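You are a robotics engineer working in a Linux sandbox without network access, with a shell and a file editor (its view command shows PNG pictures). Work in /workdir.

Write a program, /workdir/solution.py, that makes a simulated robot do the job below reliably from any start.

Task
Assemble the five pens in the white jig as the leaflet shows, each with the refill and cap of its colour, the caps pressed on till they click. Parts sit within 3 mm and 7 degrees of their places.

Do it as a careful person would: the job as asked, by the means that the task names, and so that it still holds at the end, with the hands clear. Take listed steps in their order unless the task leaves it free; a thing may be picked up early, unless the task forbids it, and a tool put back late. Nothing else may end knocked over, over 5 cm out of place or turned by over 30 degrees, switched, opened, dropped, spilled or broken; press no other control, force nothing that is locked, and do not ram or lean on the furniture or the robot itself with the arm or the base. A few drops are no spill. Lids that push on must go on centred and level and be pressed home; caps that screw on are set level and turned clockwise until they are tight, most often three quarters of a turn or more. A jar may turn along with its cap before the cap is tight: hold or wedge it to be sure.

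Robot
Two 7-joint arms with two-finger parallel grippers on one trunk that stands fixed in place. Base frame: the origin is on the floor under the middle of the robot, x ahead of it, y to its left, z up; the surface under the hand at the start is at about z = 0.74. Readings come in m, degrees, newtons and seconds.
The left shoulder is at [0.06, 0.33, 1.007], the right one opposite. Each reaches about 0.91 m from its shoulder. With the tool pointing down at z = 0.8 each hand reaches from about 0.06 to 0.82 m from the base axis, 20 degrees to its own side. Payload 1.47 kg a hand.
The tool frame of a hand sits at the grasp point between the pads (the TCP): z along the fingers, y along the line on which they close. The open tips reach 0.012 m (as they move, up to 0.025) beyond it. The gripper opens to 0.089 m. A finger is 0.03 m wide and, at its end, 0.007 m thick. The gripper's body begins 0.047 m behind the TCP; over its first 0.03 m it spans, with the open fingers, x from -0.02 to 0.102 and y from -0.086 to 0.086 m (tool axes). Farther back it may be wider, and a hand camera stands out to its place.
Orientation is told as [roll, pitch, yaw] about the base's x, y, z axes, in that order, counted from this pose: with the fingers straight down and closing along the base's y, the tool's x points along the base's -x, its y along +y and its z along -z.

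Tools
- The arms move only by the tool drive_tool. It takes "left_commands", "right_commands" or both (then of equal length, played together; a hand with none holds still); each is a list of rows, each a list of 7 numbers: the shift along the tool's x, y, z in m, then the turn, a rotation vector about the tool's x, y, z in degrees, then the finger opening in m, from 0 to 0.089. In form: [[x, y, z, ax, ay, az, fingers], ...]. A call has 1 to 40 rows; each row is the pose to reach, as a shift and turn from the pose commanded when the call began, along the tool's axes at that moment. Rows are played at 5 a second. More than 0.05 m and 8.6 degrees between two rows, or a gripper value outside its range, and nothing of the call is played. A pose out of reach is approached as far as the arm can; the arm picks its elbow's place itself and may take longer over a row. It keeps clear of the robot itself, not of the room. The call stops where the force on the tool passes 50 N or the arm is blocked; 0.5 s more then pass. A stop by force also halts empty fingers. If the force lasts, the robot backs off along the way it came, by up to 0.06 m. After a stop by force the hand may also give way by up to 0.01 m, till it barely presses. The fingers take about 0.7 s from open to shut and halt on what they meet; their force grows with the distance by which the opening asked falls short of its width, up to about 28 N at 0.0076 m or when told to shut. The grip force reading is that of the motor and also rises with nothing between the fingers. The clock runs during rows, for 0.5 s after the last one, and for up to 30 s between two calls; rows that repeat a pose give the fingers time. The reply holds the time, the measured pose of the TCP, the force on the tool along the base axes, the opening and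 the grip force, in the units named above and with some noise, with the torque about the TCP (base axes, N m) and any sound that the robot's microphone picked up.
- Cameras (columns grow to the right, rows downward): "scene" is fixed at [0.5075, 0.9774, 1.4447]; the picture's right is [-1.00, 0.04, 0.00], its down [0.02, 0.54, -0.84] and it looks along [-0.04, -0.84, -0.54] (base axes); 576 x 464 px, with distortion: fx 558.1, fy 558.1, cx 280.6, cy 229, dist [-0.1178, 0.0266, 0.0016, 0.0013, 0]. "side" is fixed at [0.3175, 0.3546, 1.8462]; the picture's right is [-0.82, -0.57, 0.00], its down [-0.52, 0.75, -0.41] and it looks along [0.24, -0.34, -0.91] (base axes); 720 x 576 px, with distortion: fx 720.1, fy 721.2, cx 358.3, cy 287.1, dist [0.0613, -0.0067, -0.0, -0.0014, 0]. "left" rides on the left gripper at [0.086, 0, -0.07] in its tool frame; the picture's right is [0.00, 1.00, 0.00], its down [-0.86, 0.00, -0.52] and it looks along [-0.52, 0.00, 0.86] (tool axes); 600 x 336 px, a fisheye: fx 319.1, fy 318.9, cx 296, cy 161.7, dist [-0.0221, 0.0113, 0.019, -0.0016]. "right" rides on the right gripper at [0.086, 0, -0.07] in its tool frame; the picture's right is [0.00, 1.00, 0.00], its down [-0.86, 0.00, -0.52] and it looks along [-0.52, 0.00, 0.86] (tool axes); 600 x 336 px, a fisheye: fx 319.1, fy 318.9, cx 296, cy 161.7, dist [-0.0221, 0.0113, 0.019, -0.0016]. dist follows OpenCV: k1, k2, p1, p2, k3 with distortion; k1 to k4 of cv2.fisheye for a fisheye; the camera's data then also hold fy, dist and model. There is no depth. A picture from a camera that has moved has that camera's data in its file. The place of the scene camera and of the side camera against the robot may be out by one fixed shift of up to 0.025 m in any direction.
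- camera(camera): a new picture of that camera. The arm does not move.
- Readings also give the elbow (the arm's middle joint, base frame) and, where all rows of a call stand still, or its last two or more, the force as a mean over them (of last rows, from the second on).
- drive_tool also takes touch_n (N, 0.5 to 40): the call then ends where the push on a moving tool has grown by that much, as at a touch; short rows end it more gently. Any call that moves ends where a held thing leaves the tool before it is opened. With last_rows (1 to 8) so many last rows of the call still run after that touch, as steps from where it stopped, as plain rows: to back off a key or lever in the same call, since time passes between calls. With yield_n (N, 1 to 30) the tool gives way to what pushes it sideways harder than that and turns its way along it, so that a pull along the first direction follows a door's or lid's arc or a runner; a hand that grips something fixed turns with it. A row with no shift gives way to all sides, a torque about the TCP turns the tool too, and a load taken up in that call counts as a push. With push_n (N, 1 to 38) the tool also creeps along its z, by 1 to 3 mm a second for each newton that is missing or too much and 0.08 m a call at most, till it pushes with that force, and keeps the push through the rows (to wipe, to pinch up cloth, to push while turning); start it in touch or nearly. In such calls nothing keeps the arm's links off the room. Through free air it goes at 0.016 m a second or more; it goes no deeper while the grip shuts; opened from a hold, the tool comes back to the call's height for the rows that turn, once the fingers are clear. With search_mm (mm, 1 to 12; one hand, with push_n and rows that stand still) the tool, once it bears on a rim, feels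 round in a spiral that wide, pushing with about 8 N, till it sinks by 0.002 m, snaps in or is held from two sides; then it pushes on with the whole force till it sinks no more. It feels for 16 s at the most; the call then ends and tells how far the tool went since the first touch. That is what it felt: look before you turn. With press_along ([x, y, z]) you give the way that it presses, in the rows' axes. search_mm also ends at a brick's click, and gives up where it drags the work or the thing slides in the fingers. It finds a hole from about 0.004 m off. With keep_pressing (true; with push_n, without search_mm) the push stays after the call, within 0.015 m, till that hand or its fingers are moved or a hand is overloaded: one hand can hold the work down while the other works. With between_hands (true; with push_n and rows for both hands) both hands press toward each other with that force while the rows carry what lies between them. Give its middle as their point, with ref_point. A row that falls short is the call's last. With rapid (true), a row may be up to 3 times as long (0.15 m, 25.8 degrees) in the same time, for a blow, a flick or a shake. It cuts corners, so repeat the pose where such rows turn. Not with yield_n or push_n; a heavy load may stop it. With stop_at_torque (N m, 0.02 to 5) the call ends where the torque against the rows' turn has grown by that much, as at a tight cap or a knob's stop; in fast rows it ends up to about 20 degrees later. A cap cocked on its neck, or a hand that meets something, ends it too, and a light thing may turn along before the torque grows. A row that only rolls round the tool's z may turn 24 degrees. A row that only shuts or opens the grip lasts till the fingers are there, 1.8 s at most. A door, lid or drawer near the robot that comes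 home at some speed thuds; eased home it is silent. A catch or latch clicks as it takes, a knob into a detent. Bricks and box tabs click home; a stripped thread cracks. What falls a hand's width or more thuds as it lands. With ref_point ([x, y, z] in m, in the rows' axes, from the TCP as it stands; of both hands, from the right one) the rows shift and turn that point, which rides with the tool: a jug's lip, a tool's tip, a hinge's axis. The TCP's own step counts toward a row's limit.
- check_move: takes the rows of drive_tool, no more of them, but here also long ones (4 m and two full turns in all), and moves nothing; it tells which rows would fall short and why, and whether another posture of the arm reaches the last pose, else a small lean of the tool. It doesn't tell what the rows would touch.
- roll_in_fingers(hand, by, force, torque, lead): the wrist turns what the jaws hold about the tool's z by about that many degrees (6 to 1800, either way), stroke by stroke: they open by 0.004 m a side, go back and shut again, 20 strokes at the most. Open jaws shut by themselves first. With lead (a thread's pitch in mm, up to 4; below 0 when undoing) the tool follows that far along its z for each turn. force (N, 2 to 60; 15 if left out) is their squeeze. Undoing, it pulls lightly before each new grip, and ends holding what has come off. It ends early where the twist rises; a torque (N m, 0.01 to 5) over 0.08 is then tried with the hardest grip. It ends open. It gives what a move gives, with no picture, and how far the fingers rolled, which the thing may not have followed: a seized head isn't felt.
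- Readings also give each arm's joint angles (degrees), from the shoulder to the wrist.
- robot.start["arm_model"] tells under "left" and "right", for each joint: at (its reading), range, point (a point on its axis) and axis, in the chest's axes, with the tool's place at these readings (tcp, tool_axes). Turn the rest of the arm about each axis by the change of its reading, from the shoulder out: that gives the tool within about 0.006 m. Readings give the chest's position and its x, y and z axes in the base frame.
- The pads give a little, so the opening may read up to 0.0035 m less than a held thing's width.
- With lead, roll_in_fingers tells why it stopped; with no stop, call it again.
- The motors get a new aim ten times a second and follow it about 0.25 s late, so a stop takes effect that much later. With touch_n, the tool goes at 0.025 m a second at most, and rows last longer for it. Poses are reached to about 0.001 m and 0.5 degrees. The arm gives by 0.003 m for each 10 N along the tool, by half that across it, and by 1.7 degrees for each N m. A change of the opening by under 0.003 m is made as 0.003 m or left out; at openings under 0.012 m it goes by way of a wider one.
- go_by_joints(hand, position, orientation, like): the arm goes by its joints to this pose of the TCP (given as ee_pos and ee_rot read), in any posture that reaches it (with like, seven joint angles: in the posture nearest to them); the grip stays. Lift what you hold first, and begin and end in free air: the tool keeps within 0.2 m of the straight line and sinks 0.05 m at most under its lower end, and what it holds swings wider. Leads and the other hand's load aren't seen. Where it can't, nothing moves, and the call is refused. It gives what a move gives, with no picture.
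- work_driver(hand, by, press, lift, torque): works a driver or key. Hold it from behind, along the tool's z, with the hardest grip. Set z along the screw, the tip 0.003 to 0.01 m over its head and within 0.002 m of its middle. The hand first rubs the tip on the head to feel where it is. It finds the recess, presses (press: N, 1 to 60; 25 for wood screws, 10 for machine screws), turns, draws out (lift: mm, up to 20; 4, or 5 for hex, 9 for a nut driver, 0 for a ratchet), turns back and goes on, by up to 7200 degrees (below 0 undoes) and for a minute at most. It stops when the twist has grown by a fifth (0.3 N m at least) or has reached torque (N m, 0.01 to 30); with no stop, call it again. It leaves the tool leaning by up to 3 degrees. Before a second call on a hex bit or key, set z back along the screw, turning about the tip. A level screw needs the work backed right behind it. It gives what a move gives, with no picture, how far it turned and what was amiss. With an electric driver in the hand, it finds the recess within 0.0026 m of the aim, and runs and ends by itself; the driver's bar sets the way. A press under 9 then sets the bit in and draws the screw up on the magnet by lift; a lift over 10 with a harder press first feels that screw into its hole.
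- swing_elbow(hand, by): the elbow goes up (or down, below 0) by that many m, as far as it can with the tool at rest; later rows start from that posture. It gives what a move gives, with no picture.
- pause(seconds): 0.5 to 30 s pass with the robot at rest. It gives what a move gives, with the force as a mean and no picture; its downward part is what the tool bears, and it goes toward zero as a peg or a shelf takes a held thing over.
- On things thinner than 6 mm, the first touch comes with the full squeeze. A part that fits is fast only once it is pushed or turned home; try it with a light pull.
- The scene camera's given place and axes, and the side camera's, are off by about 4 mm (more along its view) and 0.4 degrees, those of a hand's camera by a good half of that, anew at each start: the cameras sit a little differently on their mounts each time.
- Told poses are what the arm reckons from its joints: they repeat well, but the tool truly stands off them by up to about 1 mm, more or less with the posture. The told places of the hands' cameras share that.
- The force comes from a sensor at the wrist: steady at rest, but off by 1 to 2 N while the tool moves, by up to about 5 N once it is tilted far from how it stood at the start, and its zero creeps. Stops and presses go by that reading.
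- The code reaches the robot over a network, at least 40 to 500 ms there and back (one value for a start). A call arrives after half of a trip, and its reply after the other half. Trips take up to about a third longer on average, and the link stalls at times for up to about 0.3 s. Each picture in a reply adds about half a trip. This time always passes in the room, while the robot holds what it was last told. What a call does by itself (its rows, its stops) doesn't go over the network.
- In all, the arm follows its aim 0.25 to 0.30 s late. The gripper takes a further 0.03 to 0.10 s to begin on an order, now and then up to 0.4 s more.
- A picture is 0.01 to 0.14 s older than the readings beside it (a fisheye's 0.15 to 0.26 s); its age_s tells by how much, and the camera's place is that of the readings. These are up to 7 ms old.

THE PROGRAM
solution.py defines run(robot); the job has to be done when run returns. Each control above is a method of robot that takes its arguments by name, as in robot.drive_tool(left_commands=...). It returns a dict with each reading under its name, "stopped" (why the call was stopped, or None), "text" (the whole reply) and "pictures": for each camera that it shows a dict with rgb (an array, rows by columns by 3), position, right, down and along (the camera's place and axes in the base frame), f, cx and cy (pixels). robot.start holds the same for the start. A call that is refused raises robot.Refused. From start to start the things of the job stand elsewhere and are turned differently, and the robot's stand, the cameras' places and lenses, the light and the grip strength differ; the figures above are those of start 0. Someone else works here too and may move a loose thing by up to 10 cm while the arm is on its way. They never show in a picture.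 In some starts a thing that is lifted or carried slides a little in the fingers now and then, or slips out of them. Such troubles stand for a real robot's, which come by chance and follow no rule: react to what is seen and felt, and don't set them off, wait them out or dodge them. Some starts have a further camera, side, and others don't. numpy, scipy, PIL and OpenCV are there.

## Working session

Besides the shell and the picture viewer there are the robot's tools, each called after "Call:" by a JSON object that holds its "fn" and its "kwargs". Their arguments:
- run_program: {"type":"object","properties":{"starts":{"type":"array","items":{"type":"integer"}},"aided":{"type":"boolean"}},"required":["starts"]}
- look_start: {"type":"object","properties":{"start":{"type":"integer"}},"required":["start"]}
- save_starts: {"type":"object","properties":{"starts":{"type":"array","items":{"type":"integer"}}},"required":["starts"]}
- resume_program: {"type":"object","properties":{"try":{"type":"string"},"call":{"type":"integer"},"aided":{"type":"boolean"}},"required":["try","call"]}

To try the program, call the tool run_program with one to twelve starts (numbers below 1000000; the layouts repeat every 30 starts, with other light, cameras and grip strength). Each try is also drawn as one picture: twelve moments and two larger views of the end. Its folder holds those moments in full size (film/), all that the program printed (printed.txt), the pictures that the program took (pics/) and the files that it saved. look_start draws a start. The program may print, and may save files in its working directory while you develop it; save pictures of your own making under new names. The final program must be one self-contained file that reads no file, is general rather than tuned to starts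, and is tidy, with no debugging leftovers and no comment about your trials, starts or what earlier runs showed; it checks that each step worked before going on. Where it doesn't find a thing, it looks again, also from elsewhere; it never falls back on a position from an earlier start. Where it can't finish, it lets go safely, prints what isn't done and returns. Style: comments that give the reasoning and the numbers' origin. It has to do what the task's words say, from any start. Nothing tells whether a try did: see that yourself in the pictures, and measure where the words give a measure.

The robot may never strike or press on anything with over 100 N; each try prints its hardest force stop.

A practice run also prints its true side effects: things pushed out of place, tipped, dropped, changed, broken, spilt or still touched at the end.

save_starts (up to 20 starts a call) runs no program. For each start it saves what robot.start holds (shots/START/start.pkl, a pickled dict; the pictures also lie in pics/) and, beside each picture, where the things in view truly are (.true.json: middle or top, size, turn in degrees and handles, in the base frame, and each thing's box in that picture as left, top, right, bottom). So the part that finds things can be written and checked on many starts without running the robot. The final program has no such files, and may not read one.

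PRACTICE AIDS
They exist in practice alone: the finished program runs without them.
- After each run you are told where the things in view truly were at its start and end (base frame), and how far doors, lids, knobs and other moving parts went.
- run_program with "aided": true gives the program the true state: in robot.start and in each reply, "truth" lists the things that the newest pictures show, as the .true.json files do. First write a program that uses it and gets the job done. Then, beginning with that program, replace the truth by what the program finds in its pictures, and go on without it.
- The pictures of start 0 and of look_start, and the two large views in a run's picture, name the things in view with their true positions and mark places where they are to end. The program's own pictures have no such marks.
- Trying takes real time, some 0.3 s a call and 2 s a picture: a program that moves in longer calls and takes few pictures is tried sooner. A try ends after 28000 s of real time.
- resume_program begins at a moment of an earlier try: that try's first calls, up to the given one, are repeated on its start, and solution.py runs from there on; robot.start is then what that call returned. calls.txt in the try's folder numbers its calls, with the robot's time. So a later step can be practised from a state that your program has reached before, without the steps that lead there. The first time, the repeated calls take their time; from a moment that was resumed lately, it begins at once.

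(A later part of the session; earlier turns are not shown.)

```bash
cd /workdir && cat src/e_hand* src/f_cell*
```

```text
# ---------------------------------------------------------------- the hands
SHOULDER = np.array([0.06, 0.33, 1.007])            # the left one; the right one lies opposite
# From the arm model: the wrist's centre lies 0.247 m behind the TCP and 0.076 m
# toward the shoulder, and the stretched arm holds it 0.649 m from the shoulder.
WRIST_BACK, WRIST_ASIDE, REACH = 0.247, 0.076, 0.632
STEEP = 35                          # a tool that leans more than this brings the wrist near to straight
CLEAR = TABLE + 0.195               # with the TCP this high the fingertips pass 25 mm over a finished pen
OVERHEAD = TABLE + 0.24             # and here a part may swing in the fingers, too


@functools.lru_cache
def hand_points(opening):
    """Points on the parts of a hand that come near the work, in the tool frame."""
    half = opening / 2 / MM
    # Up the outside of a finger, in mm: (half width in x, y, z).
    finger = np.array([(15, half, 24.8), (15, half + 7, 24.8), (15, half + 7, 17), (9, half + 14, 17),
                       (9, half + 14, -14), (13, half + 16, -16), (13, half + 53, -39)])
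    rows = np.vstack([np.linspace(a, b, 5) for a, b in zip(finger, finger[1:])])
    fingers = [(share * x, side * y, z) for x, y, z in rows for share in np.linspace(-1, 1, 7) for side in (-1, 1)]
    body = np.mgrid[-30:31:12, -55:56:11, -47:-46].reshape(3, -1).T
    camera = np.mgrid[60:106:9, -21:22:7, -55:-54].reshape(3, -1).T
    wrist = [turn(yaw) @ [55, 0, z] for yaw in range(0, 360, 20) for z in range(-75, -250, -25)]
    return np.vstack([fingers, body, camera, wrist]) * MM


def room(pose, opening, solids):
    """The hand's distance from each of some solids in this pose."""
    points = pose.position + hand_points(opening) @ pose.axes.T
    return np.array([solid.distance(points).min() for solid in solids])


def lowest(pose):
    """The height of the hand's lowest point in this pose."""
    return (pose.position + hand_points(0) @ pose.axes.T)[:, 2].min()


def between(start, stops, step):
    """Poses on straight lines through some stops, close enough to be rows of one call."""
    path = []
    for stop in stops:
        swing = np.hypot(stop.pitch - start.pitch, stop.yaw - start.yaw)
        count = int(max(np.linalg.norm(stop.position - start.position) / step, swing / 7.5)) + 1
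        path += [Pose(*(a + share * (b - a) for a, b in zip(start, stop))) for share in np.arange(1, count + 1) / count]
        start = stop
    return path


class Link:
    """The calls to the robot, with its latest readings."""

    def __init__(self, robot):
        self.robot, self.reading = robot, robot.start
        self.clicks = 0

    def call(self, control, **arguments):
        try:
            self.reading = getattr(self.robot, control)(**arguments)
        except self.robot.Refused as refusal:
            raise Trouble(f"{control} was refused: {refusal}") from refusal
        self.clicks += "snap" in str(self.reading.get("heard"))
        return self.reading["stopped"]

    def picture(self, camera):
        return self.robot.camera(camera=camera)["pictures"][camera]


class Hand:
    """One arm with its gripper and camera."""

    def __init__(self, link, name):
        self.link, self.name = link, name
        self.side = 1 if name == "left" else -1
        self.shoulder = SHOULDER * [1, self.side, 1]
        self.asked, self.yaw, self.parked = WIDE, 0.0, False
        self.held = None
        self.mount, self.gain = np.zeros(6), None
        self.offset = np.zeros(3)   # the two arms' reckonings differ by a millimetre or two

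    # ---- readings

    def read(self, what):
        return self.link.reading[f"{self.name}_{what}"]

    @property
    def position(self):
        return self.read("ee_pos") + self.offset

    @property
    def axes(self):
        return tool_axes(*self.read("ee_rot"))

    @property
    def pose(self):
        roll, pitch, yaw = self.read("ee_rot")
        return Pose(self.position, pitch, self.yaw + wrap(yaw - self.yaw))

    @property
    def opening(self):
        return self.read("opening")

    @property
    def load(self):
        """The force with which the work pushes the tool up."""
        return self.read("contact_force")[2]

    def look(self):
        view = View(self.link.picture(self.name), self)
        if self.gain is None:       # the grey table fills most of a first, wide view
            self.gain = view.gain = 110 / np.median(view.raw[view.free > 0], axis=0)
        return view

    # ---- what the arm can do

    def bearing(self, point):
        return heading(point - self.shoulder)

    def facing(self, point, twist, pitch=0):
        """A pose at this point, or as near as the arm reaches, with its yaw counted from the arm's bearing."""
        return self.within_reach(Pose(point, pitch, self.bearing(point) + twist))

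    def stretch(self, pose):
        """How far the wrist's centre lies from the shoulder in this pose."""
        along = pose.axes[:, 2]
        way = pose.position - WRIST_BACK * along - self.shoulder
        return np.linalg.norm(way - WRIST_ASIDE * unit(way - (way @ along) * along))

    def within_reach(self, pose):
        """The pose, drawn toward the shoulder as far as need be."""
        inward = unit(level(self.shoulder - pose.position, 0))
        while self.stretch(pose) > REACH + 10 * MM:
            pose = pose.at(pose.position + 2 * MM * inward)
        return pose

    def strain(self, pose, lift):
        """How awkward a pose is for the arm, which has to rise from it by so much."""
        beyond = self.stretch(pose.at(pose.position + lift * UP)) - REACH
        # The last joint is in its middle at a twist of -180 degrees. Past its ends the elbow has to swing.
        twist = pose.yaw - self.bearing(pose.position)
        wound = abs(twist + 180) - 172
        # Leaning far and straight outward, the tool would come in line with the forearm.
        in_line = abs(pose.pitch) > STEEP and abs(wrap(twist + 180 * (pose.pitch > 0))) < 20
        if beyond > 10 * MM or wound > 42 or in_line:
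            return np.inf
        return max(beyond, 0) / MM * 5 + max(wound, 0) * 0.3 + abs(twist + 18) * 0.02

    # ---- moving

    def drive(self, rows, **guards):
        rows = [[float(value) for value in (*row, self.asked)] for row in rows]
        stopped = self.link.call("drive_tool", **{f"{self.name}_commands": rows}, **guards)
        self.yaw, self.parked = self.pose.yaw, False
        if self.held and self.opening < self.held.kind.width / 2:
            part, self.held = self.held, None
            part.foot = self.position
            raise Trouble(f"{part} has slipped out of the fingers")
        return stopped

    def row(self, pose):
        """The row that leads from the present pose to this one."""
        return [*self.axes.T @ (pose.position - self.position),
                *Rotation.from_matrix(self.axes.T @ pose.axes).as_rotvec(degrees=True)]

    def follow(self, stops, step=40 * MM, **guards):
        """Go through these poses. Returns why it stopped, if it did."""
        path = between(self.pose, stops, step)
        # A row is a turn from the call's start, so one call has to stay under half a turn.
        batch = 22 if np.ptp([pose.yaw for pose in path]) > 150 else 35
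        for start in range(0, len(path), batch):
            leg = between(self.pose, path[start:start + batch], step)
            leg += [leg[-1]] * 2    # the arm follows late, and the pictures later still
            stopped = self.drive([self.row(pose) for pose in leg], **guards)
            if stopped:
                return stopped
        return None

    def miss(self, goal):
        """How far the tool is off a pose, in units of the arm's accuracy of 1 mm and 0.5 degrees."""
        row = self.row(goal)
        return max(np.linalg.norm(row[:3]) / MM, np.linalg.norm(row[3:]) / 0.5)

    def go(self, goal, via=(), step=40 * MM):
        """Move through free air, and check the arrival."""
        stopped = self.follow([*via, goal], step)
        for _ in range(2):
            if not stopped and self.miss(goal) > 2:
                stopped = self.follow([goal], step)
        if stopped or self.miss(goal) > 6:
            raise Trouble(f"the {self.name} hand did not reach {goal.position.round(3)}: {stopped}")

    def rise(self, height, step=20 * MM):
        """Straight up as far as the arm reaches, if the TCP is lower."""
        if self.position[2] < height - 2 * MM:
            path = between(self.pose, [self.pose.at_height(height)], step - 3 * MM)
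            self.follow([self.within_reach(pose) for pose in path], 45 * MM)

    def travel(self, goal, height=CLEAR, via=(), opening=None):
        """Up to this height, across by way of some poses, and down to the goal."""
        steep = max(abs(self.pose.pitch), abs(goal.pitch)) > STEEP
        height = max(height, OVERHEAD * steep)
        self.rise(height)
        self.asked = opening if opening is not None else self.asked
        high = [pose.at_height(max(height, pose.position[2])) for pose in (self.pose, *via, goal)]
        if steep:                   # turning upright keeps the wrist bent the same way all along
            high = [pose._replace(pitch=0) for pose in high] + high[-1:]
        self.go(goal, [self.within_reach(pose) for pose in high[1 - steep:]], 30 * MM if self.held else 40 * MM)

    def grip(self, opening):
        self.held, self.asked = None, opening
        self.drive([[0] * 6])

    def park(self):
        """Out of the other hand's way, with the elbow up and the last joint wound the way the plans expect."""
        if self.parked:
            return
        self.rise(1.0)
        place = np.array([0.36, self.side * 0.40, 1.06])
        bearing = float(self.bearing(place))
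        self.link.call("go_by_joints", hand=self.name, position=place.tolist(), orientation=[0, 0, bearing - 25],
                       like=[-self.side * bearing, -20, 0, 125, 0, 80, self.side * 155])
        self.yaw, self.parked = bearing - 25, True


# ---------------------------------------------------------------- finding things
class Cell:
    """The work place and what is known of it."""

    def __init__(self, robot):
        self.link = Link(robot)
        self.left, self.right = self.hands = Hand(self.link, "left"), Hand(self.link, "right")
        self.racks = {self.right: Rack((RING, CAP), TABLE + 14 * MM),
                      self.left: Rack((BARREL, REFILL), TABLE + 36 * MM)}
        self.parts = [part for rack in self.racks.values() for part in rack.parts]
        self.jig = None

    def things(self, without=None):
        """All whose place is known, but for one rack and what stands in it."""
        racks = [rack for rack in self.racks.values() if rack.found and rack is not without]
        return [self.jig, *racks, *(part for rack in racks for part in rack.stored),
                *(part for part in self.parts if part.state in (LOOSE, SET))]

    def obstacles(self, point, part=None):
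        """The solids near a point, but for the parts that stand in line with it and the one to be gripped."""
        def spared(thing):
            return thing is part or (isinstance(thing, Part) and thing.upright
                                     and np.linalg.norm((thing.middle - point)[:2]) < 8 * MM)

        solids = solids_of(thing for thing in self.things() if not spared(thing)).values()
        leaflet = Block(self.jig.at(0.23, 0, OVERHEAD), self.jig.yaw, (0.2, 0.4))       # from 0.13 m behind the holes
        return [leaflet, *(solid for solid in solids if solid.distance(level(point, TABLE)[None])[0] < 0.2)]

    def in_pen(self, kind, pen):
        return next((part for part in self.parts if (part.state, part.kind, part.pen) == (SET, kind, pen)), None)

    def seat(self, part):
        return level(self.jig.hole(part.pen), part.kind.seated)

    def use(self, hand):
        """Only one hand is over the work at a time."""
        for other in self.hands:
            if other is not hand:
                other.park()
        return hand

    def nearest(self, point):
        """The hand at work, unless the other one is much nearer."""
        return self.use(min(self.hands, key=lambda hand: np.linalg.norm(point - hand.shoulder) + 0.05 * hand.parked))

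    # ---- at the start

    def search(self, hand, find, places, what):
        """Look down on the table from one place after the other until find(view) gives something."""
        for place in places:
            pose = self.use(hand).facing(np.array(place), -10)
            hand.travel(pose._replace(yaw=min(pose.yaw, 0)), OVERHEAD, opening=WIDE)
            found = find(hand.look())
            if found:
                return found
        raise Trouble(f"{what} is nowhere to be seen")

    def calibrate(self, hand, twist):
        """Find the jig, then the camera's true place on the hand from views of it all round.

        Returns the colours of the dots.
        """
        places = [(x, hand.side * y, 1.02) for x in (0.53, 0.62, 0.43) for y in (0.04, -0.08, 0.16)]
        jig = self.search(hand, Jig.find, places, "the jig")
        inward = unit(level(hand.shoulder - jig.middle, 0))
        low = hand.facing(level(jig.middle, 0.92) + 0.02 * inward, twist).position
        # Turns on the spot show the tool's axis; height and lean tell shift from tilt.
        poses = [hand.facing(low, twist - swing) for swing in (0, 45, 90)]
        poses += [hand.facing(low + 0.09 * UP + 0.03 * inward, twist - 20),
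                  hand.facing(low - 0.03 * UP, twist, -25), hand.facing(low - 0.03 * UP, twist)]
        views = []
        for pose in poses:
            hand.go(pose)
            views.append(hand.look())
        # The told mount is a few mm out, so the jig is first fitted to each view by itself.
        seen = [jig.moved(*fit(lambda values: (jig.moved(*values).outlines(view), ()), [4 * MM, 4 * MM, 1])[0])
                for view in views]
        mount, jig = self.adjust(views, seen)

        def trace(values):
            moved = jig.moved(*values[6:])
            return [line for view in views for line in moved.outlines(view.mounted(mount + values[:6]))], ()

        values, support = fit(trace, [2 * MM] * 3 + [0.3] * 3 + [2 * MM] * 2 + [0.5], search=False)
        if support < 0.7:
            raise Trouble(f"the {hand.name} camera's views of the jig do not agree")
        hand.mount, jig = mount + values[:6], jig.moved(*values[6:])
        self.jig = self.jig or jig
        hand.offset = hand.offset + self.jig.middle - jig.middle
        view = views[0].mounted(hand.mount)
        white = np.array([jig.dot(pen) + PITCH / 2 * LEFT for pen in range(1, PENS)])
        hand.gain = view.gain = 150 / np.median(view.lookup(view.raw, view.project(white)), axis=0)
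        return view.colours(view.project(jig.spots()[PENS:]))

    @staticmethod
    def adjust(views, seen):
        """The mount and the one jig that explain where the jig appeared in each view."""
        def misfit(values):
            points = seen[0].moved(*values[6:]).spots()
            return np.concatenate([(view.mounted(values[:6]).project(points) - view.project(jig.spots())).ravel()
                                   for view, jig in zip(views, seen)] + [values / spread])

        spread = np.array([3 * MM] * 3 + [0.3] * 3 + [5 * MM] * 2 + [1])
        values = least_squares(misfit, np.zeros(9), x_scale=spread, loss="soft_l1").x
        return values[:6], seen[0].moved(*values[6:])

    def find_rack(self, hand, twist=-10):
        """Search for this hand's rack, at its last known place first. Returns a close view of it."""
        rack = self.racks[hand]
        things = self.things(without=rack)
        places = [(x, hand.side * y, 1.04) for y in (0.22, 0.34, 0.10) for x in (0.50, 0.62, 0.38)]
        if rack.found:
            places.insert(0, level(rack.middle - 0.06 * AHEAD, 1.04))
        self.search(hand, lambda view: rack.find(view, things), places, rack.name)
        # Seen from aside of the rows, the parts do not hide each other.
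        yaw = min(rack.yaw - 35, hand.bearing(rack.middle)) + twist
        hand.go(hand.within_reach(Pose(level(rack.middle, 0.96) - 0.02 * turn(yaw)[:, 0], 0, yaw)))
        view = hand.look()
        if not (rack.follow([view], things) or rack.find(view, things)):
            raise Trouble(f"{rack.name} is lost again")
        return view

    def read_colours(self, rack, view, dots):
        """Give each barrel, refill and cap the pen whose dot has its colour."""
        for kind in rack.kinds:
            if kind is RING:
                continue
            parts = [part for part in rack.parts if part.kind is kind]
            paints = [view.colours(part.face(view, self.things())) for part in parts]
            unlike = np.array([np.linalg.norm(chroma(np.median(paint, axis=0)) - chroma(dots), axis=1)
                               if len(paint) > 3 else np.ones(PENS) for paint in paints])
            pens = linear_sum_assignment(unlike)[1]
            # Four clear colours also settle the fifth.
            if np.sum(unlike[range(PENS), pens] < np.sort(unlike)[:, 1]) < PENS - 1:
                raise Trouble(f"the colours of the {kind.name}s are unclear")
            for part, pen in zip(parts, pens):
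                colour = chroma(dots[pen])
                part.pen, part.tint = pen, unit(colour) if np.linalg.norm(colour) > 0.15 else DARK

    def survey(self, hand):
        """Calibrate a hand and get to know its rack; from other sides if that fails."""
        for twist in (-8, -25, -45):
            try:
                dots = self.calibrate(hand, twist)
                return self.read_colours(self.racks[hand], self.find_rack(hand, twist), dots)
            except Trouble as trouble:
                print(f"Looking again: {trouble}.")
        raise Trouble(f"the {hand.name} hand cannot make out the kit")

    # ---- during the work

    def orbit(self, place, height):
        """Views from four sides, by turning the hand on the spot, from this height or as low as there is room."""
        hand, solids, views = self.nearest(place), self.obstacles(place), []
        twists = [-10, -100, -190, -280]
        for twist in twists[::-1] if hand.yaw - hand.bearing(place) < -150 else twists:
            poses = (hand.facing(level(place, height + lift), twist) for lift in np.arange(0, 0.3, 5 * MM))
            hand.travel(next(pose for pose in poses if room(pose, WIDE, solids).min() > 12 * MM), opening=WIDE)
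            views.append(hand.look())
        return views

    def close_views(self, part):
        """From 55 mm above a part the cameras still take in the whole of it."""
        return self.orbit(part.middle, max(part.foot[2], part.top[2]) + 55 * MM)

    def seek(self, part):
        """Find a part whose place is in doubt: where it last was, then all round the jig."""
        others = [self.jig.at(x, y) for x in (-0.16, 0.02) for y in (0, 0.2, -0.2)]
        for place in [part.foot, *sorted(others, key=lambda other: np.linalg.norm(other - part.foot))]:
            views = self.orbit(place, OVERHEAD)
            for hand, rack in self.racks.items():
                near = np.linalg.norm((rack.middle - place)[:2]) < ROLL
                if near and not rack.follow(views, self.things(without=rack)):
                    self.find_rack(hand)
            likely = [part.placed(foot) for foot in (part.rack.home(part), self.seat(part))]
            for guess in find_strays(part, views, self.things(), place, likely, SEEN / 2)[:2]:
                views = self.close_views(guess)
                for found in find_strays(part, views, self.things(), guess.middle, likely, SEEN)[:1]:
                    at_home = found.upright and np.linalg.norm(found.top - likely[0].top) < 5 * MM
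                    part.foot, part.axis, part.state = found.foot, found.axis, STORED if at_home else LOOSE
                    return True
        return False

    def sight_pen(self, view, pen, held=()):
        """Measure the hole of a pen and what stands in it. Returns the hole's middle and whether all was seen."""
        things = [*self.things(), *held]
        filled = [other for other in range(PENS) if self.in_pen(BARREL, other)]
        values, support = fit(lambda values: (self.jig.moved(*values, 0).outlines(view, filled), things), [MM, MM])
        hole = self.jig.moved(*values * (support > SEEN), 0).hole(pen)
        barrel, refill, ring, cap = (self.in_pen(kind, pen) for kind in KINDS)
        supports = []
        if cap:                     # it hides the rest
            return hole, cap.locate([view], cap.swaying(MM, 2 * MM), things) > SEEN
        if barrel:                  # it rocks in its hole
            top, barrel.foot = barrel.top, level(hole, BARREL.seated)
            if ring:                # it hides most of the barrel, and rides on it with 1 mm of play
                supports.append(ring.locate([view], shifting(1.5 * MM), things))
                barrel.axis = unit(ring.foot - barrel.foot)
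                barrel.locate([view], barrel.swaying(0.5 * MM, 0.7 * MM), things)
            else:
                barrel.axis = unit(top - barrel.foot)
                supports.append(barrel.locate([view], barrel.swaying(0.7 * MM, 1.5 * MM), things))
        if refill:                  # it leans on the neck
            refill.foot, refill.axis = barrel.at(REFILL.seated - BARREL.seated), barrel.axis
            supports.append(refill.locate([view], refill.swaying(0.7 * MM, 3 * MM), things))
        return hole, min(supports, default=1) > SEEN
```

```bash
cd /workdir && cat src/g_plan* src/h_work*
```

```text
# ---------------------------------------------------------------- how to take hold
GAP = 10 * MM                       # the fingers open this much wider than a part
HOVER = 25 * MM                     # a part is carried this far above what it has to pass
SLANT = 45                          # the most that the tool may lean before its camera or wrist comes too low


class Hold(namedtuple("Hold", "foot axis station")):
    """How a part lies in the fingers: its foot and axis in the tool frame, and where on it the pads are."""

    @property
    def lean(self):
        """How far the tool has to lean outward for the part to be upright."""
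        return np.degrees(np.arctan2(-self.axis[0], -self.axis[2]))

    def carrying(self, foot, yaw):
        """The tool's pose that holds the part upright with its foot at this place."""
        pose = Pose(foot, -self.lean, yaw)
        return pose.at(foot - pose.axes @ self.foot)

    def taking(self, part, yaw):
        """The tool's pose that gets this hold on the part where it is."""
        ahead, _, up = UP if part.upright else part.axis @ turn(yaw)
        pose = Pose(part.foot, wrap(np.degrees(np.arctan2(ahead, up)) - self.lean), yaw)
        return pose.at(part.at(self.station) - pose.axes @ (self.foot + self.station * self.axis))


def end_hold(kind, lean, tips):
    """From its top end: the part through the middle of the pads, which reach down to tips."""
    axis = tool_axes(0, -lean, 0).T @ UP
    station = (max(tips, 0) + min(kind.length, tips + 2 * PAD)) / 2
    # The corner of the pad on the camera's side is the hand's lowest point.
    depth = (station - tips + np.array([PAD, 0, FINGERTIP]) @ axis) / axis[2]
    return Hold(depth * UP - station * axis, axis, station)


def cross_hold(kind, lean, station):
    """From its side: the lowest corners of the pads just reach the table that the part lies on."""
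    axis = tool_axes(0, -lean, 0).T @ UP
    below = np.sign(lean) * np.cross(LEFT, axis)
    corner = np.array([PAD * np.sign(below[0].round(3)), 0, FINGERTIP])
    return Hold(corner - (kind.width / 2 + 0.5 * MM) * below - station * axis, axis, station)


def grips(part):
    """The ways to hold a part as (price, hold, gap). Prices weigh against strain and crowding."""
    kind = part.kind
    holds = [(0.4 * lean, end_hold(kind, lean, kind.tips)) for lean in range(0, STEEP, 4)]
    if part.state == STORED:
        return [(price, hold, GAP) for price, hold in holds]
    # On bare ground, or in a crowd, the fingertips cannot go so far down.
    shallow = max(kind.length - 12 * MM, MM)
    holds += [(5 + 0.4 * lean, end_hold(kind, lean, shallow)) for lean in range(0, STEEP, 4)]
    if not part.upright:
        holds.append((10, cross_hold(kind, SLANT, kind.station)))
        # With any other hold the part cannot be stood upright, and has to be laid down anew first.
        low, high = kind.sections[0][:2]
        stations = np.linspace(low, high, 7)[1:-1]
        for side, tilt, station in itertools.product((1, -1), range(-SLANT, SLANT + 1, 15), stations):
            price = 30 + 0.1 * abs(tilt) + 0.15 * abs(station - kind.length / 2) / MM
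            if side * (90 + tilt) != SLANT:
                holds.append((price, cross_hold(kind, side * (90 + tilt), station)))
    return sorted([(price + extra, hold, gap) for price, hold in holds for extra, gap in ((0, GAP), (6, GAP / 2))],
                  key=lambda grip: grip[0])


def easiest(hand, poses, lift, opening, solids):
    """The pose with the least strain for the arm and the most room for the hand, as (cost, pose)."""
    best = np.inf, None
    for strain, pose in sorted(((hand.strain(pose, lift), pose) for pose in poses), key=lambda pair: pair[0]):
        if strain >= best[0]:
            break
        gaps = room(pose, opening, solids) / MM
        # Fingertips may just touch what a part lies on. Otherwise 4 mm are needed to be safe, and 8 welcome.
        if gaps.min() > -1.5 and lowest(pose) > TABLE - 2 * MM and abs(pose.pitch) < SLANT + 5:
            cost = strain + np.sum(8 * np.maximum(4 - gaps, 0) + 0.5 * np.maximum(8 - gaps, 0))
            best = min(best, (cost, pose), key=lambda pair: pair[0])
    return best


Plan = namedtuple("Plan", "cost hand hold gap take put")     # take, put: yaws; put is None for laying down
ALL_ROUND = np.arange(-420, 100, 5)
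TURNS = np.array([-720, -360, 0])


class Planner(Cell):
    """Chooses hands, holds and yaws."""

    def skyline(self):
        """The height at which a part's foot is carried."""
        return HOVER + max([JIG_TOP] + [thing.top[2] for thing in self.things() if isinstance(thing, Part)])

    def yaws(self, part):
        """The choices of yaw as (price, yaws for taking, yaws for setting)."""
        if part.kind is CAP and part.state == STORED:
            # The clip points along the rack, and has to point away from the dot. Both yaws
            # are thus off by the same angle; past 25 degrees the clip would meet a pad.
            return [(0.1 * abs(off), part.rack.yaw + off + TURNS, self.jig.yaw + off + TURNS)
                    for off in sorted(range(-25, 26, 5), key=abs)]
        return [(0, ALL_ROUND if part.upright else heading(part.axis) + np.arange(-540, 181, 180), ALL_ROUND)]

    def plan(self, part):
        """The best way to take the part from where it is, and to set it if that hold allows."""
        kind, seat, high = part.kind, self.seat(part), self.skyline()
        at_part, at_seat = self.obstacles(part.middle, part), self.obstacles(seat, part)
        freed = level(seat, min(kind.freed, kind.entry))
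        random = np.random.default_rng(part.misses)
        best = Plan(np.inf, *[None] * 5)
        for (price, hold, gap), hand, (extra, takes, puts) in itertools.product(
                grips(part), self.hands, self.yaws(part)):
            # Each rack has its hand. After a miss, chance brings other holds into play.
            own = self.racks[hand] is part.rack if part.state == STORED else not hand.parked
            cost = price + extra + (0 if own else 20 if part.state == STORED else 3) + 5 * part.misses * random.random()
            if cost >= best.cost:
                continue
            trouble, take = easiest(hand, [hold.taking(part, yaw) for yaw in takes], high - part.foot[2],
                                    kind.width + gap, at_part)
            cost, put = cost + trouble, None
            if cost < best.cost and -1 < hold.lean < SLANT + 1:
                trouble, put = easiest(hand, [hold.carrying(freed, yaw) for yaw in puts], high - freed[2],
                                       kind.width + GAP, at_seat)
                cost += trouble
            if cost < best.cost:
                best = Plan(cost, hand, hold, gap, take.yaw, put and put.yaw)
        if best.hand is None:
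            raise Trouble(f"no hand can get at {part}")
        return best

    def over(self, hand, point):
        """The easiest pose with the middle between the fingertips at this point."""
        for lean in range(0, STEEP, 4):
            poses = [Pose(point, -lean, yaw) for yaw in ALL_ROUND]
            poses = [pose.at(point - FINGERTIP * pose.axes[:, 2]) for pose in poses]
            cost, pose = easiest(hand, poses, HOVER, 0, self.obstacles(point))
            if cost < 10:
                return pose
        raise Trouble(f"the {hand.name} hand cannot get over {point.round(3)}")


# ---------------------------------------------------------------- the work
TRIES = 8                           # picks and searches for one part


class Assembly(Planner):
    """The steps of the job."""

    def __init__(self, robot):
        super().__init__(robot)
        self.hold = None            # of the part that a hand has at present
        self.clicked = set()        # the pens whose cap is on

    # ---- picking

    def sight(self, view, part):
        """Measure a part that is about to be gripped."""
        modes = part.sliding(1.5 * MM) if part.state == LOOSE else part.swaying(0.5 * MM, 1.5 * MM)
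        if part.locate([view], modes, self.things()) < SEEN:
            raise Trouble(f"{part} is not where it was")

    def pick(self, part, plan):
        hand, kind = self.use(plan.hand), part.kind
        pose = plan.hold.taking(part, plan.take)
        above = pose.position[2] + max(part.foot[2], part.top[2]) + (15 if part.upright else 30) * MM - lowest(pose)
        hand.travel(pose.at_height(above), opening=kind.width + plan.gap)
        view = hand.look()
        if part.state == STORED:
            part.rack.follow([view], self.things(without=part.rack))
        self.sight(view, part)
        # If the rack was moved, a neighbour may stand in the part's place.
        if view.lookup(view.likeness(part.tint), part.face(view, self.things())).mean() < 0.25:
            raise Trouble(f"something else is in the place of {part}")
        pose, aim = plan.hold.taking(part, plan.take), part.at(plan.hold.station)
        hand.go(pose.at_height(above))
        hand.follow([pose], 5 * MM, touch_n=4)
        if hand.position[2] > pose.position[2] + 2.5 * MM:
            raise Trouble(f"the fingers met something above {part}")
        # Things may have been moved meanwhile, so the fingers shut only on what is seen between them.
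        if part.upright:
            self.sight(hand.look(), part)
        if np.linalg.norm(part.at(plan.hold.station) - aim) > 3 * MM:
            raise Trouble(f"{part} has moved")
        hand.grip(0)
        # A cap's clip adds 3 mm where a pad meets it.
        if not -2 * MM < hand.opening - kind.width < (4.5 if kind is CAP else 2) * MM:
            hand.grip(kind.width + plan.gap)
            raise Trouble(f"the fingers missed {part}")
        flat = [1, 0, 1]            # the pads centre it
        self.hold = Hold(flat * (hand.axes.T @ (part.foot - hand.position)), unit(flat * (hand.axes.T @ part.axis)),
                         plan.hold.station)
        hand.held, part.state = part, HELD

    def put_down(self, hand):
        """Lay what the hand holds on free table, as flat as may be, with its foot away from the robot."""
        part, hold = hand.held, self.hold
        solids = solids_of(self.things()).values()
        place = max((self.jig.at(x, y, TABLE) for x in (-0.16, -0.2) for y in (0, 0.04, -0.04, 0.08, -0.08)),
                    key=lambda place: min(0.1, *(solid.distance(place[None])[0] for solid in solids)))
        if part.kind in (RING, CAP) and abs(hold.lean) < STEEP:         # these can stand
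            pitch, yaw = -hold.lean, 0
        else:
            lying = 90 if hold.lean > -SLANT / 2 else -90
            pitch, yaw = np.clip(lying - hold.lean, -SLANT, SLANT), self.jig.yaw + 90 + lying
        pose = Pose(place, pitch, hand.bearing(place) - 180 + wrap(yaw - hand.bearing(place) + 180))
        ends = (hold.foot + np.outer([0, part.kind.length], hold.axis)) @ pose.axes.T
        bulge = part.kind.width / 2 * np.linalg.norm((pose.axes @ hold.axis)[:2])
        below = min(ends[:, 2].min() - bulge, lowest(pose.at_height(0)))
        pose = pose.at(level(place - ends.mean(axis=0), TABLE - below))
        hand.travel(pose.at(pose.position + HOVER * UP), OVERHEAD)
        hand.follow([pose.at(pose.position - MM * UP)], 3 * MM, touch_n=3)
        hand.grip(part.kind.width + GAP)
        part.foot, part.state = place, LOST

    # ---- setting

    def sight_held(self, hand, view, doubt):
        """Measure how the part lies in the fingers now.

        One camera cannot tell every motion from every other. But a part slides
        downward, by its weight, and a bump turns it about where it is gripped.
        """
        part, hold = hand.held, self.hold
        part.foot, part.axis = hand.position + hand.axes @ hold.foot, hand.axes @ hold.axis
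        side, length = hand.axes[:, 1], part.kind.length
        ahead = np.cross(side, part.axis)
        swing = np.radians(4 if doubt else 1) * ahead
        aside = (0.8 if doubt else 0.4) * MM * side
        modes = [(6 * MM * UP, 6 * MM * UP), (-hold.station * swing, (length - hold.station) * swing),
                 (0.5 * MM * ahead, 0.5 * MM * ahead), (aside, aside), (0.005 * length * side, 0 * UP)]
        if part.locate([view], modes, ()) < SEEN:
            raise Trouble(f"{part} is not seen in the fingers")
        self.hold = hold._replace(foot=hand.axes.T @ (part.foot - hand.position), axis=hand.axes.T @ part.axis)

    def way_in(self, part, hole):
        """The way of the part's foot, from above what it has to pass down to where it is let go."""
        kind = part.kind
        if kind is BARREL:
            return [level(hole, JIG_TOP + 10 * MM), level(hole, kind.freed)]
        neck = self.in_pen(BARREL, part.pen).top
        if kind is REFILL:
            return [neck + 10 * MM * UP, level(neck, kind.freed)]
        # Ring and cap first catch the leaning refill's top, then draw it to the barrel's axis.
        catch = level(0.8 * self.in_pen(REFILL, part.pen).top + 0.2 * neck, REFILL_TOP)
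        return [catch + 10 * MM * UP, catch - 6 * MM * UP, neck + 8 * MM * UP, level(neck, kind.freed)]

    def lower(self, hand, yaw, stray):
        """Carry the held part to its pen and lower it into its place. Returns the hole's middle."""
        part = hand.held
        kind, hole = part.kind, self.jig.hole(part.pen)
        # The way leads in front of the jig, not over the pens.
        start, end = ((point - self.jig.middle) @ turn(self.jig.yaw)[:, 1] for point in (hand.position, hole))
        via = [self.hold.carrying(self.jig.at(-0.08, y, self.skyline()), yaw)
               for y in (np.clip(start, -0.12, 0.12), end)]
        hover = self.hold.carrying(level(hole, kind.entry + HOVER), yaw)
        hand.travel(hover, via[0].position[2], via)
        for attempt in range(7):
            view = hand.look()
            self.sight_held(hand, view, stray or attempt > 0)
            hole, _ = self.sight_pen(view, part.pen, [part])
            # After two misses the aim itself is in doubt, so the tries go round it.
            aside = turn(100 * attempt)[:, 0] * (0.4 * attempt * MM if attempt > 1 else 0)
            poses = [self.hold.carrying(foot + aside, yaw) for foot in self.way_in(part, hole)]
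            hand.go(poses[0])
            hand.follow(poses[1:], 3 * MM, touch_n=4)
            if (hand.position + hand.axes @ self.hold.foot)[2] < kind.caught:
                return hole
            hand.rise(poses[0].position[2], 10 * MM)
            hand.go(self.hold.carrying(level(hole, kind.entry + HOVER), yaw))
        raise Trouble(f"{part} does not go into its place")

    def press(self, hand, pose, limit):
        """Push down in steps of about 2 N till the click or this force; then take the load off.

        Each step also takes back how far the arm has given way to the side.
        """
        def step(down):
            hand.drive([hand.row(pose.at_height(hand.position[2] - down))] * 2)

        zero, start, clicks = hand.load, hand.position[2], self.link.clicks
        for _ in range(25):
            step(2 * MM)
            if self.link.clicks > clicks or hand.load - zero > limit or start - hand.position[2] > 8 * MM:
                break
        for _ in range(6):
            if hand.load - zero < 2:
                break
            step(-min(0.6 * (hand.load - zero), 6) * MM)

    def set_held(self, hand, yaw, stray):
        """Put the held part in its place, press a cap on if the hold is firm enough, and let go."""
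        part, clicks = hand.held, self.link.clicks
        kind = part.kind
        hole = self.lower(hand, yaw, stray)
        upright = self.hold.carrying(hole, yaw)
        if kind is CAP and self.hold.lean < STEEP and self.link.clicks == clicks:
            self.press(hand, upright, 30)
        if kind is CAP and self.link.clicks > clicks:
            self.clicked.add(part.pen)
        if kind in (RING, CAP):     # these leave the pen as they were led
            hand.follow([upright.at_height(hand.position[2])])
        hand.grip(kind.width + GAP)
        part.foot, part.axis = level(hole, kind.seated), UP
        hand.rise(max(part.top[2], kind.entry, hand.position[2] - FINGERTIP) + 15 * MM + FINGERTIP)
        self.confirm(hand, part)

    def confirm(self, hand, part):
        """Look whether the part and those below it sit in their places."""
        view_point = level(self.seat(part), max(part.top[2], part.kind.entry) + 15 * MM)
        if abs(hand.pose.pitch) > STEEP or np.linalg.norm(hand.position - view_point) > 2 * FINGERTIP:
            hand.travel(self.over(hand, view_point), opening=part.kind.width + GAP)
        part.state = SET
        if not self.sight_pen(hand.look(), part.pen)[1]:
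            raise Trouble(f"{part} is not seen in its place")

    def push(self, part, limit):
        """Press on the top of a standing part with the shut fingertips. Returns whether it clicked."""
        hand, clicks = self.nearest(part.top), self.link.clicks
        pose = self.over(hand, part.top)
        hand.travel(pose.at(pose.position + 12 * MM * UP), opening=0)
        hand.follow([pose.at(pose.position - 4 * MM * UP)], 2 * MM, touch_n=3)
        if self.link.clicks == clicks:
            self.press(hand, pose, limit)
        hand.rise(pose.position[2] + 15 * MM, 10 * MM)
        return self.link.clicks > clicks

    # ---- one part, and all of them

    def advance(self, part):
        """Do what brings the part nearer to its seat from where it is."""
        kind, seat = part.kind, self.seat(part)
        if part.state == LOOSE and part.upright and np.linalg.norm((part.top - seat)[:2]) < 10 * MM:
            if abs(part.foot[2] - kind.seated) < 3.5 * MM:              # it fell into its place
                return self.confirm(self.nearest(seat), part)
            if kind is REFILL and part.foot[2] < kind.caught and part.misses < 3:       # it hangs in the barrel
                self.push(part, 4)
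                part.state = LOST
                return None
        stray, plan = part.state == LOOSE, self.plan(part)
        self.pick(part, plan)
        return self.put_down(plan.hand) if plan.put is None else self.set_held(plan.hand, plan.put, stray)

    def let_go(self):
        """Put down what a hand still holds."""
        for hand in self.hands:
            if hand.held:
                try:
                    self.put_down(hand)
                except Trouble as trouble:
                    print(f"Letting go: {trouble}.")
                    hand.grip(hand.opening + GAP)

    def install(self, part):
        """Bring a part to its seat from wherever it is or falls. Returns whether that worked."""
        for _ in range(TRIES):
            try:
                if part.state == LOST and not self.seek(part):
                    print(f"Searched everywhere for {part}.")
                    return False
                self.advance(part)
                if part.state == SET and part.kind is CAP and part.pen not in self.clicked:
                    if not self.push(part, 28):
                        raise Trouble(f"{part} did not click")
                    self.clicked.add(part.pen)
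                if part.state == SET:
                    return True
            except Trouble as trouble:
                print(f"Trying again: {trouble}.")
                self.let_go()
                part.state, part.misses = LOST, part.misses + 1
        return False

    def work(self):
        """Do the job, kind by kind as the leaflet shows. Returns what is not done."""
        for hand in self.hands:
            hand.park()
        for hand in self.racks:
            self.survey(hand)
        undone = {}
        for kind in KINDS:
            for part in self.parts:
                if part.kind is kind and part.pen not in undone and not self.install(part):
                    undone[part.pen] = f"{part} is not in its place"
        return list(undone.values())


def run(robot):
    job = Assembly(robot)
    try:
        undone = job.work()
    except Trouble as trouble:
        undone = [str(trouble)]
    for hand in job.hands:
        hand.park()
    print("Not done: " + "; ".join(undone) + "." if undone else "All five pens are assembled.")
```

```bash
cd /workdir && cat src/z_dev.py exp/e3.py build.sh exp.sh lg.py raw.py ov.py dv.py ed.py; ls; ls runs | tail -3
```

```text
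# ======== development hooks (not part of the final program)
import pickle, time, traceback, functools
np.set_printoptions(suppress=True,linewidth=250)
_N=[0]; _CELL=[None]; _TRUTH=[None]
def _f(v):
    if isinstance(v,Hold): return f"Hold(foot {np.round(v.foot*1000,1)} lean {v.lean:.1f} side {np.degrees(v.axis[1]):.1f} st {v.station*1000:.0f})"
    if isinstance(v,Hand): return v.name
    if isinstance(v,Part): return f"{v}[{v.state} mid {v.middle.round(4)} ax {v.axis.round(2)}]"
    if isinstance(v,tuple): return '('+', '.join(_f(a) for a in v)+')'
    if isinstance(v,np.ndarray): return str(v.round(4)).replace('\n','')
    if isinstance(v,View): return 'view'
    if isinstance(v,float): return '%.4g'%v
    return str(v)
_LOG=open('log.txt','w')
def _log(*a): print('%6.1f'%_CELL[0].link.reading['time_s'],*a,file=_LOG,flush=True)
_init=Cell.__init__
def _i(self,robot): _init(self,robot); _CELL[0]=self
Cell.__init__=_i
def _picture(self,camera):
    r=self.robot.camera(camera=camera); _TRUTH[0]=r.get('truth'); self.last=r['pictures'][camera]; return self.last
Link.picture=_picture
_lk=Hand.look
def _look(self):
    view=_lk(self); _N[0]+=1; c=_CELL[0]; view.n=_N[0]
    pickle.dump(dict(picture=self.link.last,position=self.position,axes=self.axes,opening=self.opening,mount=self.mount,gain=self.gain,offset=self.offset,truth=_TRUTH[0],hand=self.name,
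        jig=c.jig and (*c.jig.middle[:2],c.jig.yaw),racks=[(r.found,r.pose) for r in c.racks.values()],
        parts=[(p.state,p.pen,p.foot,p.axis,p.tint,p.misses) for p in c.parts],hold=getattr(c,'hold',None) and tuple(c.hold)),open('v%03d.pkl'%_N[0],'wb'))
    _log('   look',_N[0],self.name,_f(self.position),self.read('ee_rot'))
    return view
Hand.look=_look
_call=Link.call
def _c(self,control,**a):
    try: s=_call(self,control,**a)
    except Trouble: _log('   REFUSED',control,a); raise
    r=self.reading; n=a.get('hand') or ('left' if 'left_commands' in a else 'right'); g={k:v for k,v in a.items() if 'commands' not in k and control=='drive_tool'}
    _log('   drive' if s or g or r.get('heard') or abs(r[n+'_contact_force'][2])>3 else '     .',control[:2],len(a.get(n+'_commands',())),g,r[n+'_ee_pos'],r[n+'_ee_rot'],'F',r[n+'_contact_force'],'op',r[n+'_opening'],'J',np.round(r[n+'_joint angles']).astype(int),(s or '')[:70],r.get('heard') or '')
    return s
Link.call=_c
def _true(p,r=0.015):
    e=''
    for th in _TRUTH[0] or []:
        if p.kind.name in th['name'] and 'centre' in th and np.linalg.norm(np.array(th['centre'])-p.middle)<r:
            e=f"true-est {np.round((np.array(th['centre'])-p.middle)*1000,1)} tilt {th['tilt']} yaw {th.get('yaw')}"
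    return e
_loc=Part.locate
def _l(self,views,modes,things,**k):
    f,t=self.foot,self.top; s=_loc(self,views,modes,things,**k)
    if 'least' not in k: _log('   locate',self,'%.2f'%s,'dfoot',np.round((self.foot-f)*1000,1),'dtop',np.round((self.top-t)*1000,1),'tilt %.1f'%np.degrees(np.arccos(self.axis[2])),_true(self))
    return s
Part.locate=_l
def _wrap(cls,name,after=None):
    f=getattr(cls,name)
    def g(self,*a,**k):
        t=time.process_time(); r=f(self,*a,**k); _log(name,*[str(x) for x in a if isinstance(x,Part)],'->',_f(r),after(self,*a) if after else '','(%.1fs)'%(time.process_time()-t)); return r
    setattr(cls,name,g)
_wrap(Planner,'plan')
for n in ('pick','sight_held'): _wrap(Assembly,n,lambda s,*a:_f(s.hold))
for n in ('set_held','put_down','press','push','install'): _wrap(Assembly,n)
_wrap(Cell,'seek',lambda s,p:_f(p)+_true(p,0.03))
_wrap(Cell,'calibrate',lambda s,h,*a:(_f(h.mount),_f(h.offset),_f(s.jig.middle),_f(s.jig.yaw),_f(h.gain)))
_wrap(Cell,'read_colours',lambda s,r,*a:[int(p.pen) for p in r.parts])
_wrap(Rack,'find',lambda s,*a:_f(s.pose)); _wrap(Rack,'follow',lambda s,*a:_f(s.pose))
_ti=Trouble.__init__
def _t(self,*a): _ti(self,*a); _log('TROUBLE',*a); _log(_CELL[0].link.reading['text'][:1500] if 'reach' in a[0] else '')
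Trouble.__init__=_t
_print=print
def print(*a,**k): _log("PRINT",*a); (a[0].startswith(("Trying","Letting")) or _print(*a,"[v%d]"%_N[0]))
_fs=find_strays
def find_strays(part,views,things,around,likely,least):
    t=time.process_time(); r=_fs(part,views,things,around,likely,least); _log('strays',views[0].n,[_f(p) for p in r],'(%.1fs)'%(time.process_time()-t)); return r
# forced drops: DROPS = {kind name: how many}
_DROP={}
def _arm(cell,counts):
    rng=np.random.default_rng(int(abs(cell.link.reading['left_ee_pos'][0])*1e4)+counts.get('seed',0))
    for kind in KINDS:
        for k in rng.permutation(5)[:counts.get(kind.name,0)]: _DROP[kind.name,int(k)]=rng.uniform(0.05,1)
_dr=Hand.drive
def _d(self,rows,**g):
    p=self.held; key=p and (p.kind.name,p.slot)
    if key in _DROP and not g and np.linalg.norm(rows[-1][:2])>0.06:
        k=int(_DROP.pop(key)*(len(rows)-3)); R=[[*map(float,r),0.0 if i<k else 0.032] for i,r in enumerate(rows)]
        self.link.call('drive_tool',**{self.name+'_commands':R}); _log('FORCED DROP',p,k,len(rows)); rows=[[0]*6]
    return _dr(self,rows,**g)
Hand.drive=_d
DROPS={}
_wk=Assembly.work
def _w(self): _arm(self,DROPS); return _wk(self)
Assembly.work=_w
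DROPS.update(barrel=1,refill=1,ring=1,cap=1)
def _w2(self):
    r=_w(self)
    for p in self.parts:
        if p.kind is CAP and p.state==SET:
            v=self.close_views(p); _log('FINAL',p.pen,v[0].n)
    return r
Assembly.work=_w2
#!/bin/bash
cd /workdir
if [ "$1" = final ]; then cat src/[a-y]_*.py > solution.py; else cat src/[a-z]_*.py > solution.py; fi
python3 -c "import ast;ast.parse(open('solution.py').read())" && wc -l solution.py
#!/bin/bash
cd /workdir; cat src/[a-z]_*.py exp/$1.py > solution.py; python3 -c "import ast;ast.parse(open('solution.py').read())"
# lg.py run:start t0 t1 [width]  : compact log excerpt
import sys,re,glob
run,st=sys.argv[1].split(':'); t0,t1=map(float,sys.argv[2:4]); W=int(sys.argv[4]) if len(sys.argv)>4 else 170
for l in open(glob.glob('/workdir/runs/%03d_start%s/log.txt'%(int(run),st))[0]):
    m=re.match(r' *([\d.]+) ',l)
    if m and t0<=float(m[1])<=t1 and len(l.split())>1:
        l=re.sub(r'J \[.*?\]','',l) if len(sys.argv)<6 else l
        print(re.sub(r' +',' ',l.strip()).replace(' of pen','').replace(' the ',' ').replace('{} ','')[:W])
# raw.py run:start scale box n n n
from dv import *
run,st=sys.argv[1].split(':'); sc=float(sys.argv[2]); box=tuple(map(int,sys.argv[3].split(','))) if ',' in sys.argv[3] else (0,0,600,336)
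ims=[]
for a in sys.argv[4:]:
    s,n=a.split(':') if ':' in a else (st,a)
    v=rv(int(run),int(n),s); im=(255*(v.rgb[box[1]:box[3],box[0]:box[2],::-1]/255.)**0.75).astype(np.uint8)
    im=cv2.resize(im,None,fx=sc,fy=sc,interpolation=cv2.INTER_CUBIC); cv2.putText(im,a,(5,20),0,0.7,(0,255,255),2); ims.append(im)
sheet(ims)
# ov.py run:start scale box kind pen n... : overlay of a part as known at that time (+ rack with R)
from dv import *
run,st=sys.argv[1].split(':'); sc=int(sys.argv[2]); box=tuple(map(int,sys.argv[3].split(','))) if ',' in sys.argv[3] else (0,0,600,336)
ims=[]
for a in sys.argv[4:]:
    f=a.split(':'); s=f[0] if len(f)==4 else st; n,kn,pen=f[-3:]
    v=rv(int(run),int(n),s); c=world(v)
    p=[p for p in c.parts if p.kind.name==kn and p.pen==int(pen)-1][0]
    im=overlay(v,p.outlines(v),c.things(),sc,box); cv2.putText(im,a,(5,20),0,0.7,(0,255,255),2); ims.append(im)
sheet(ims)
# dev helpers: load the sources, make views from pickles, draw overlays
import glob,pickle,sys,os,types,time
_src=''.join(open(f).read() for f in sorted(glob.glob('/workdir/src/[a-y]_*.py')))
exec(compile(_src,'core','exec'))
np.set_printoptions(suppress=True,linewidth=200)
def overlay(v,outlines,things=(),sc=3,box=None,mask=True):
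    im=(255*(v.rgb[...,::-1]/255.)**0.75).astype(np.uint8); im=cv2.resize(im,None,fx=sc,fy=sc,interpolation=cv2.INTER_CUBIC)
    if mask:
        for c in cv2.findContours(1-v.free,cv2.RETR_LIST,cv2.CHAIN_APPROX_SIMPLE)[0]: cv2.polylines(im,[(c*sc+sc//2).astype(np.int32)],True,(255,255,0),1)
    if outlines:
        e=Edges(outlines,things)
        if len(e.pixels):
            o,w=e.measure(2.0)
            for p,a,b in zip(e.pixels,o,w):
                cv2.circle(im,tuple(np.round(((p+0.5)*sc-0.5)*8).astype(int)),8,(0,255,0) if abs(a)<1.2 and b>0.3 else (255,0,255),-1,cv2.LINE_AA,3)
    if box: im=im[max(box[1],0)*sc:box[3]*sc,max(box[0],0)*sc:box[2]*sc]
    return im.copy()
def sheet(ims,out='/workdir/tmp/a.png',W=1900):
    w=max(i.shape[1] for i in ims); h=max(i.shape[0] for i in ims)
    nc=max(1,min(len(ims),W//w)); nr=-(-len(ims)//nc); S=np.zeros((nr*h,nc*w,3),np.uint8)
    for k,i in enumerate(ims): S[k//nc*h:k//nc*h+i.shape[0],k%nc*w:k%nc*w+i.shape[1]]=i
    cv2.imwrite(out,S)
KN={k.name:k for k in KINDS}
def rv(run,n,start='*'):
    d=pickle.load(open(glob.glob('/workdir/runs/%03d_start%s/v%03d.pkl'%(run,start,n))[0],'rb'))
    v=View(d['picture'],types.SimpleNamespace(position=d['position'],axes=d['axes'],opening=d['opening'],mount=d['mount'],gain=d['gain'],offset=d.get('offset',np.zeros(3))))
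    v.rgb=d['picture']['rgb']; v.truth=d['truth']; v.d=d; return v
def world(v):
    """an Assembly with the knowledge that the program had when it took the view"""
    c=Assembly(types.SimpleNamespace(start={})); d=v.d; c.jig=d['jig'] and Jig(*d['jig'])
    for r,(found,pose) in zip(c.racks.values(),d['racks']):
        if found: r.put(*pose)
    for p,x in zip(c.parts,d['parts']):
        p.state,p.pen,p.foot,p.axis,tint,p.misses=x; p.tint=DARK if tint is not None and np.allclose(tint,DARK) else tint
    for h in c.hands: h.parked=h.name!=d['hand']
    return c
def sub(p,a,b):
    p='/workdir/src/'+p; s=open(p).read(); assert s.count(a)==1,(p,a,s.count(a)); open(p,'w').write(s.replace(a,b))
def cut(p,a,b,new):
    p='/workdir/src/'+p; s=open(p).read(); i=s.index(a); j=s.index(b,i) if b else len(s); open(p,'w').write(s[:i]+new+s[j:])
build.sh
cam0.py
dv.py
ed.py
exp
exp.sh
geo1.py
geo2.py
geo3.py
ik.py
lg.py
lib0.py
ov.py
pics
raw.py
reach.py
runs
shots
slides.py
solution.py
src
src_v1
start0
stops.py
sv.py
t18.py
t18b.py
t19.py
t20.py
t21.py
tmp
up.py
020_start7
020_start8
020_start9
```

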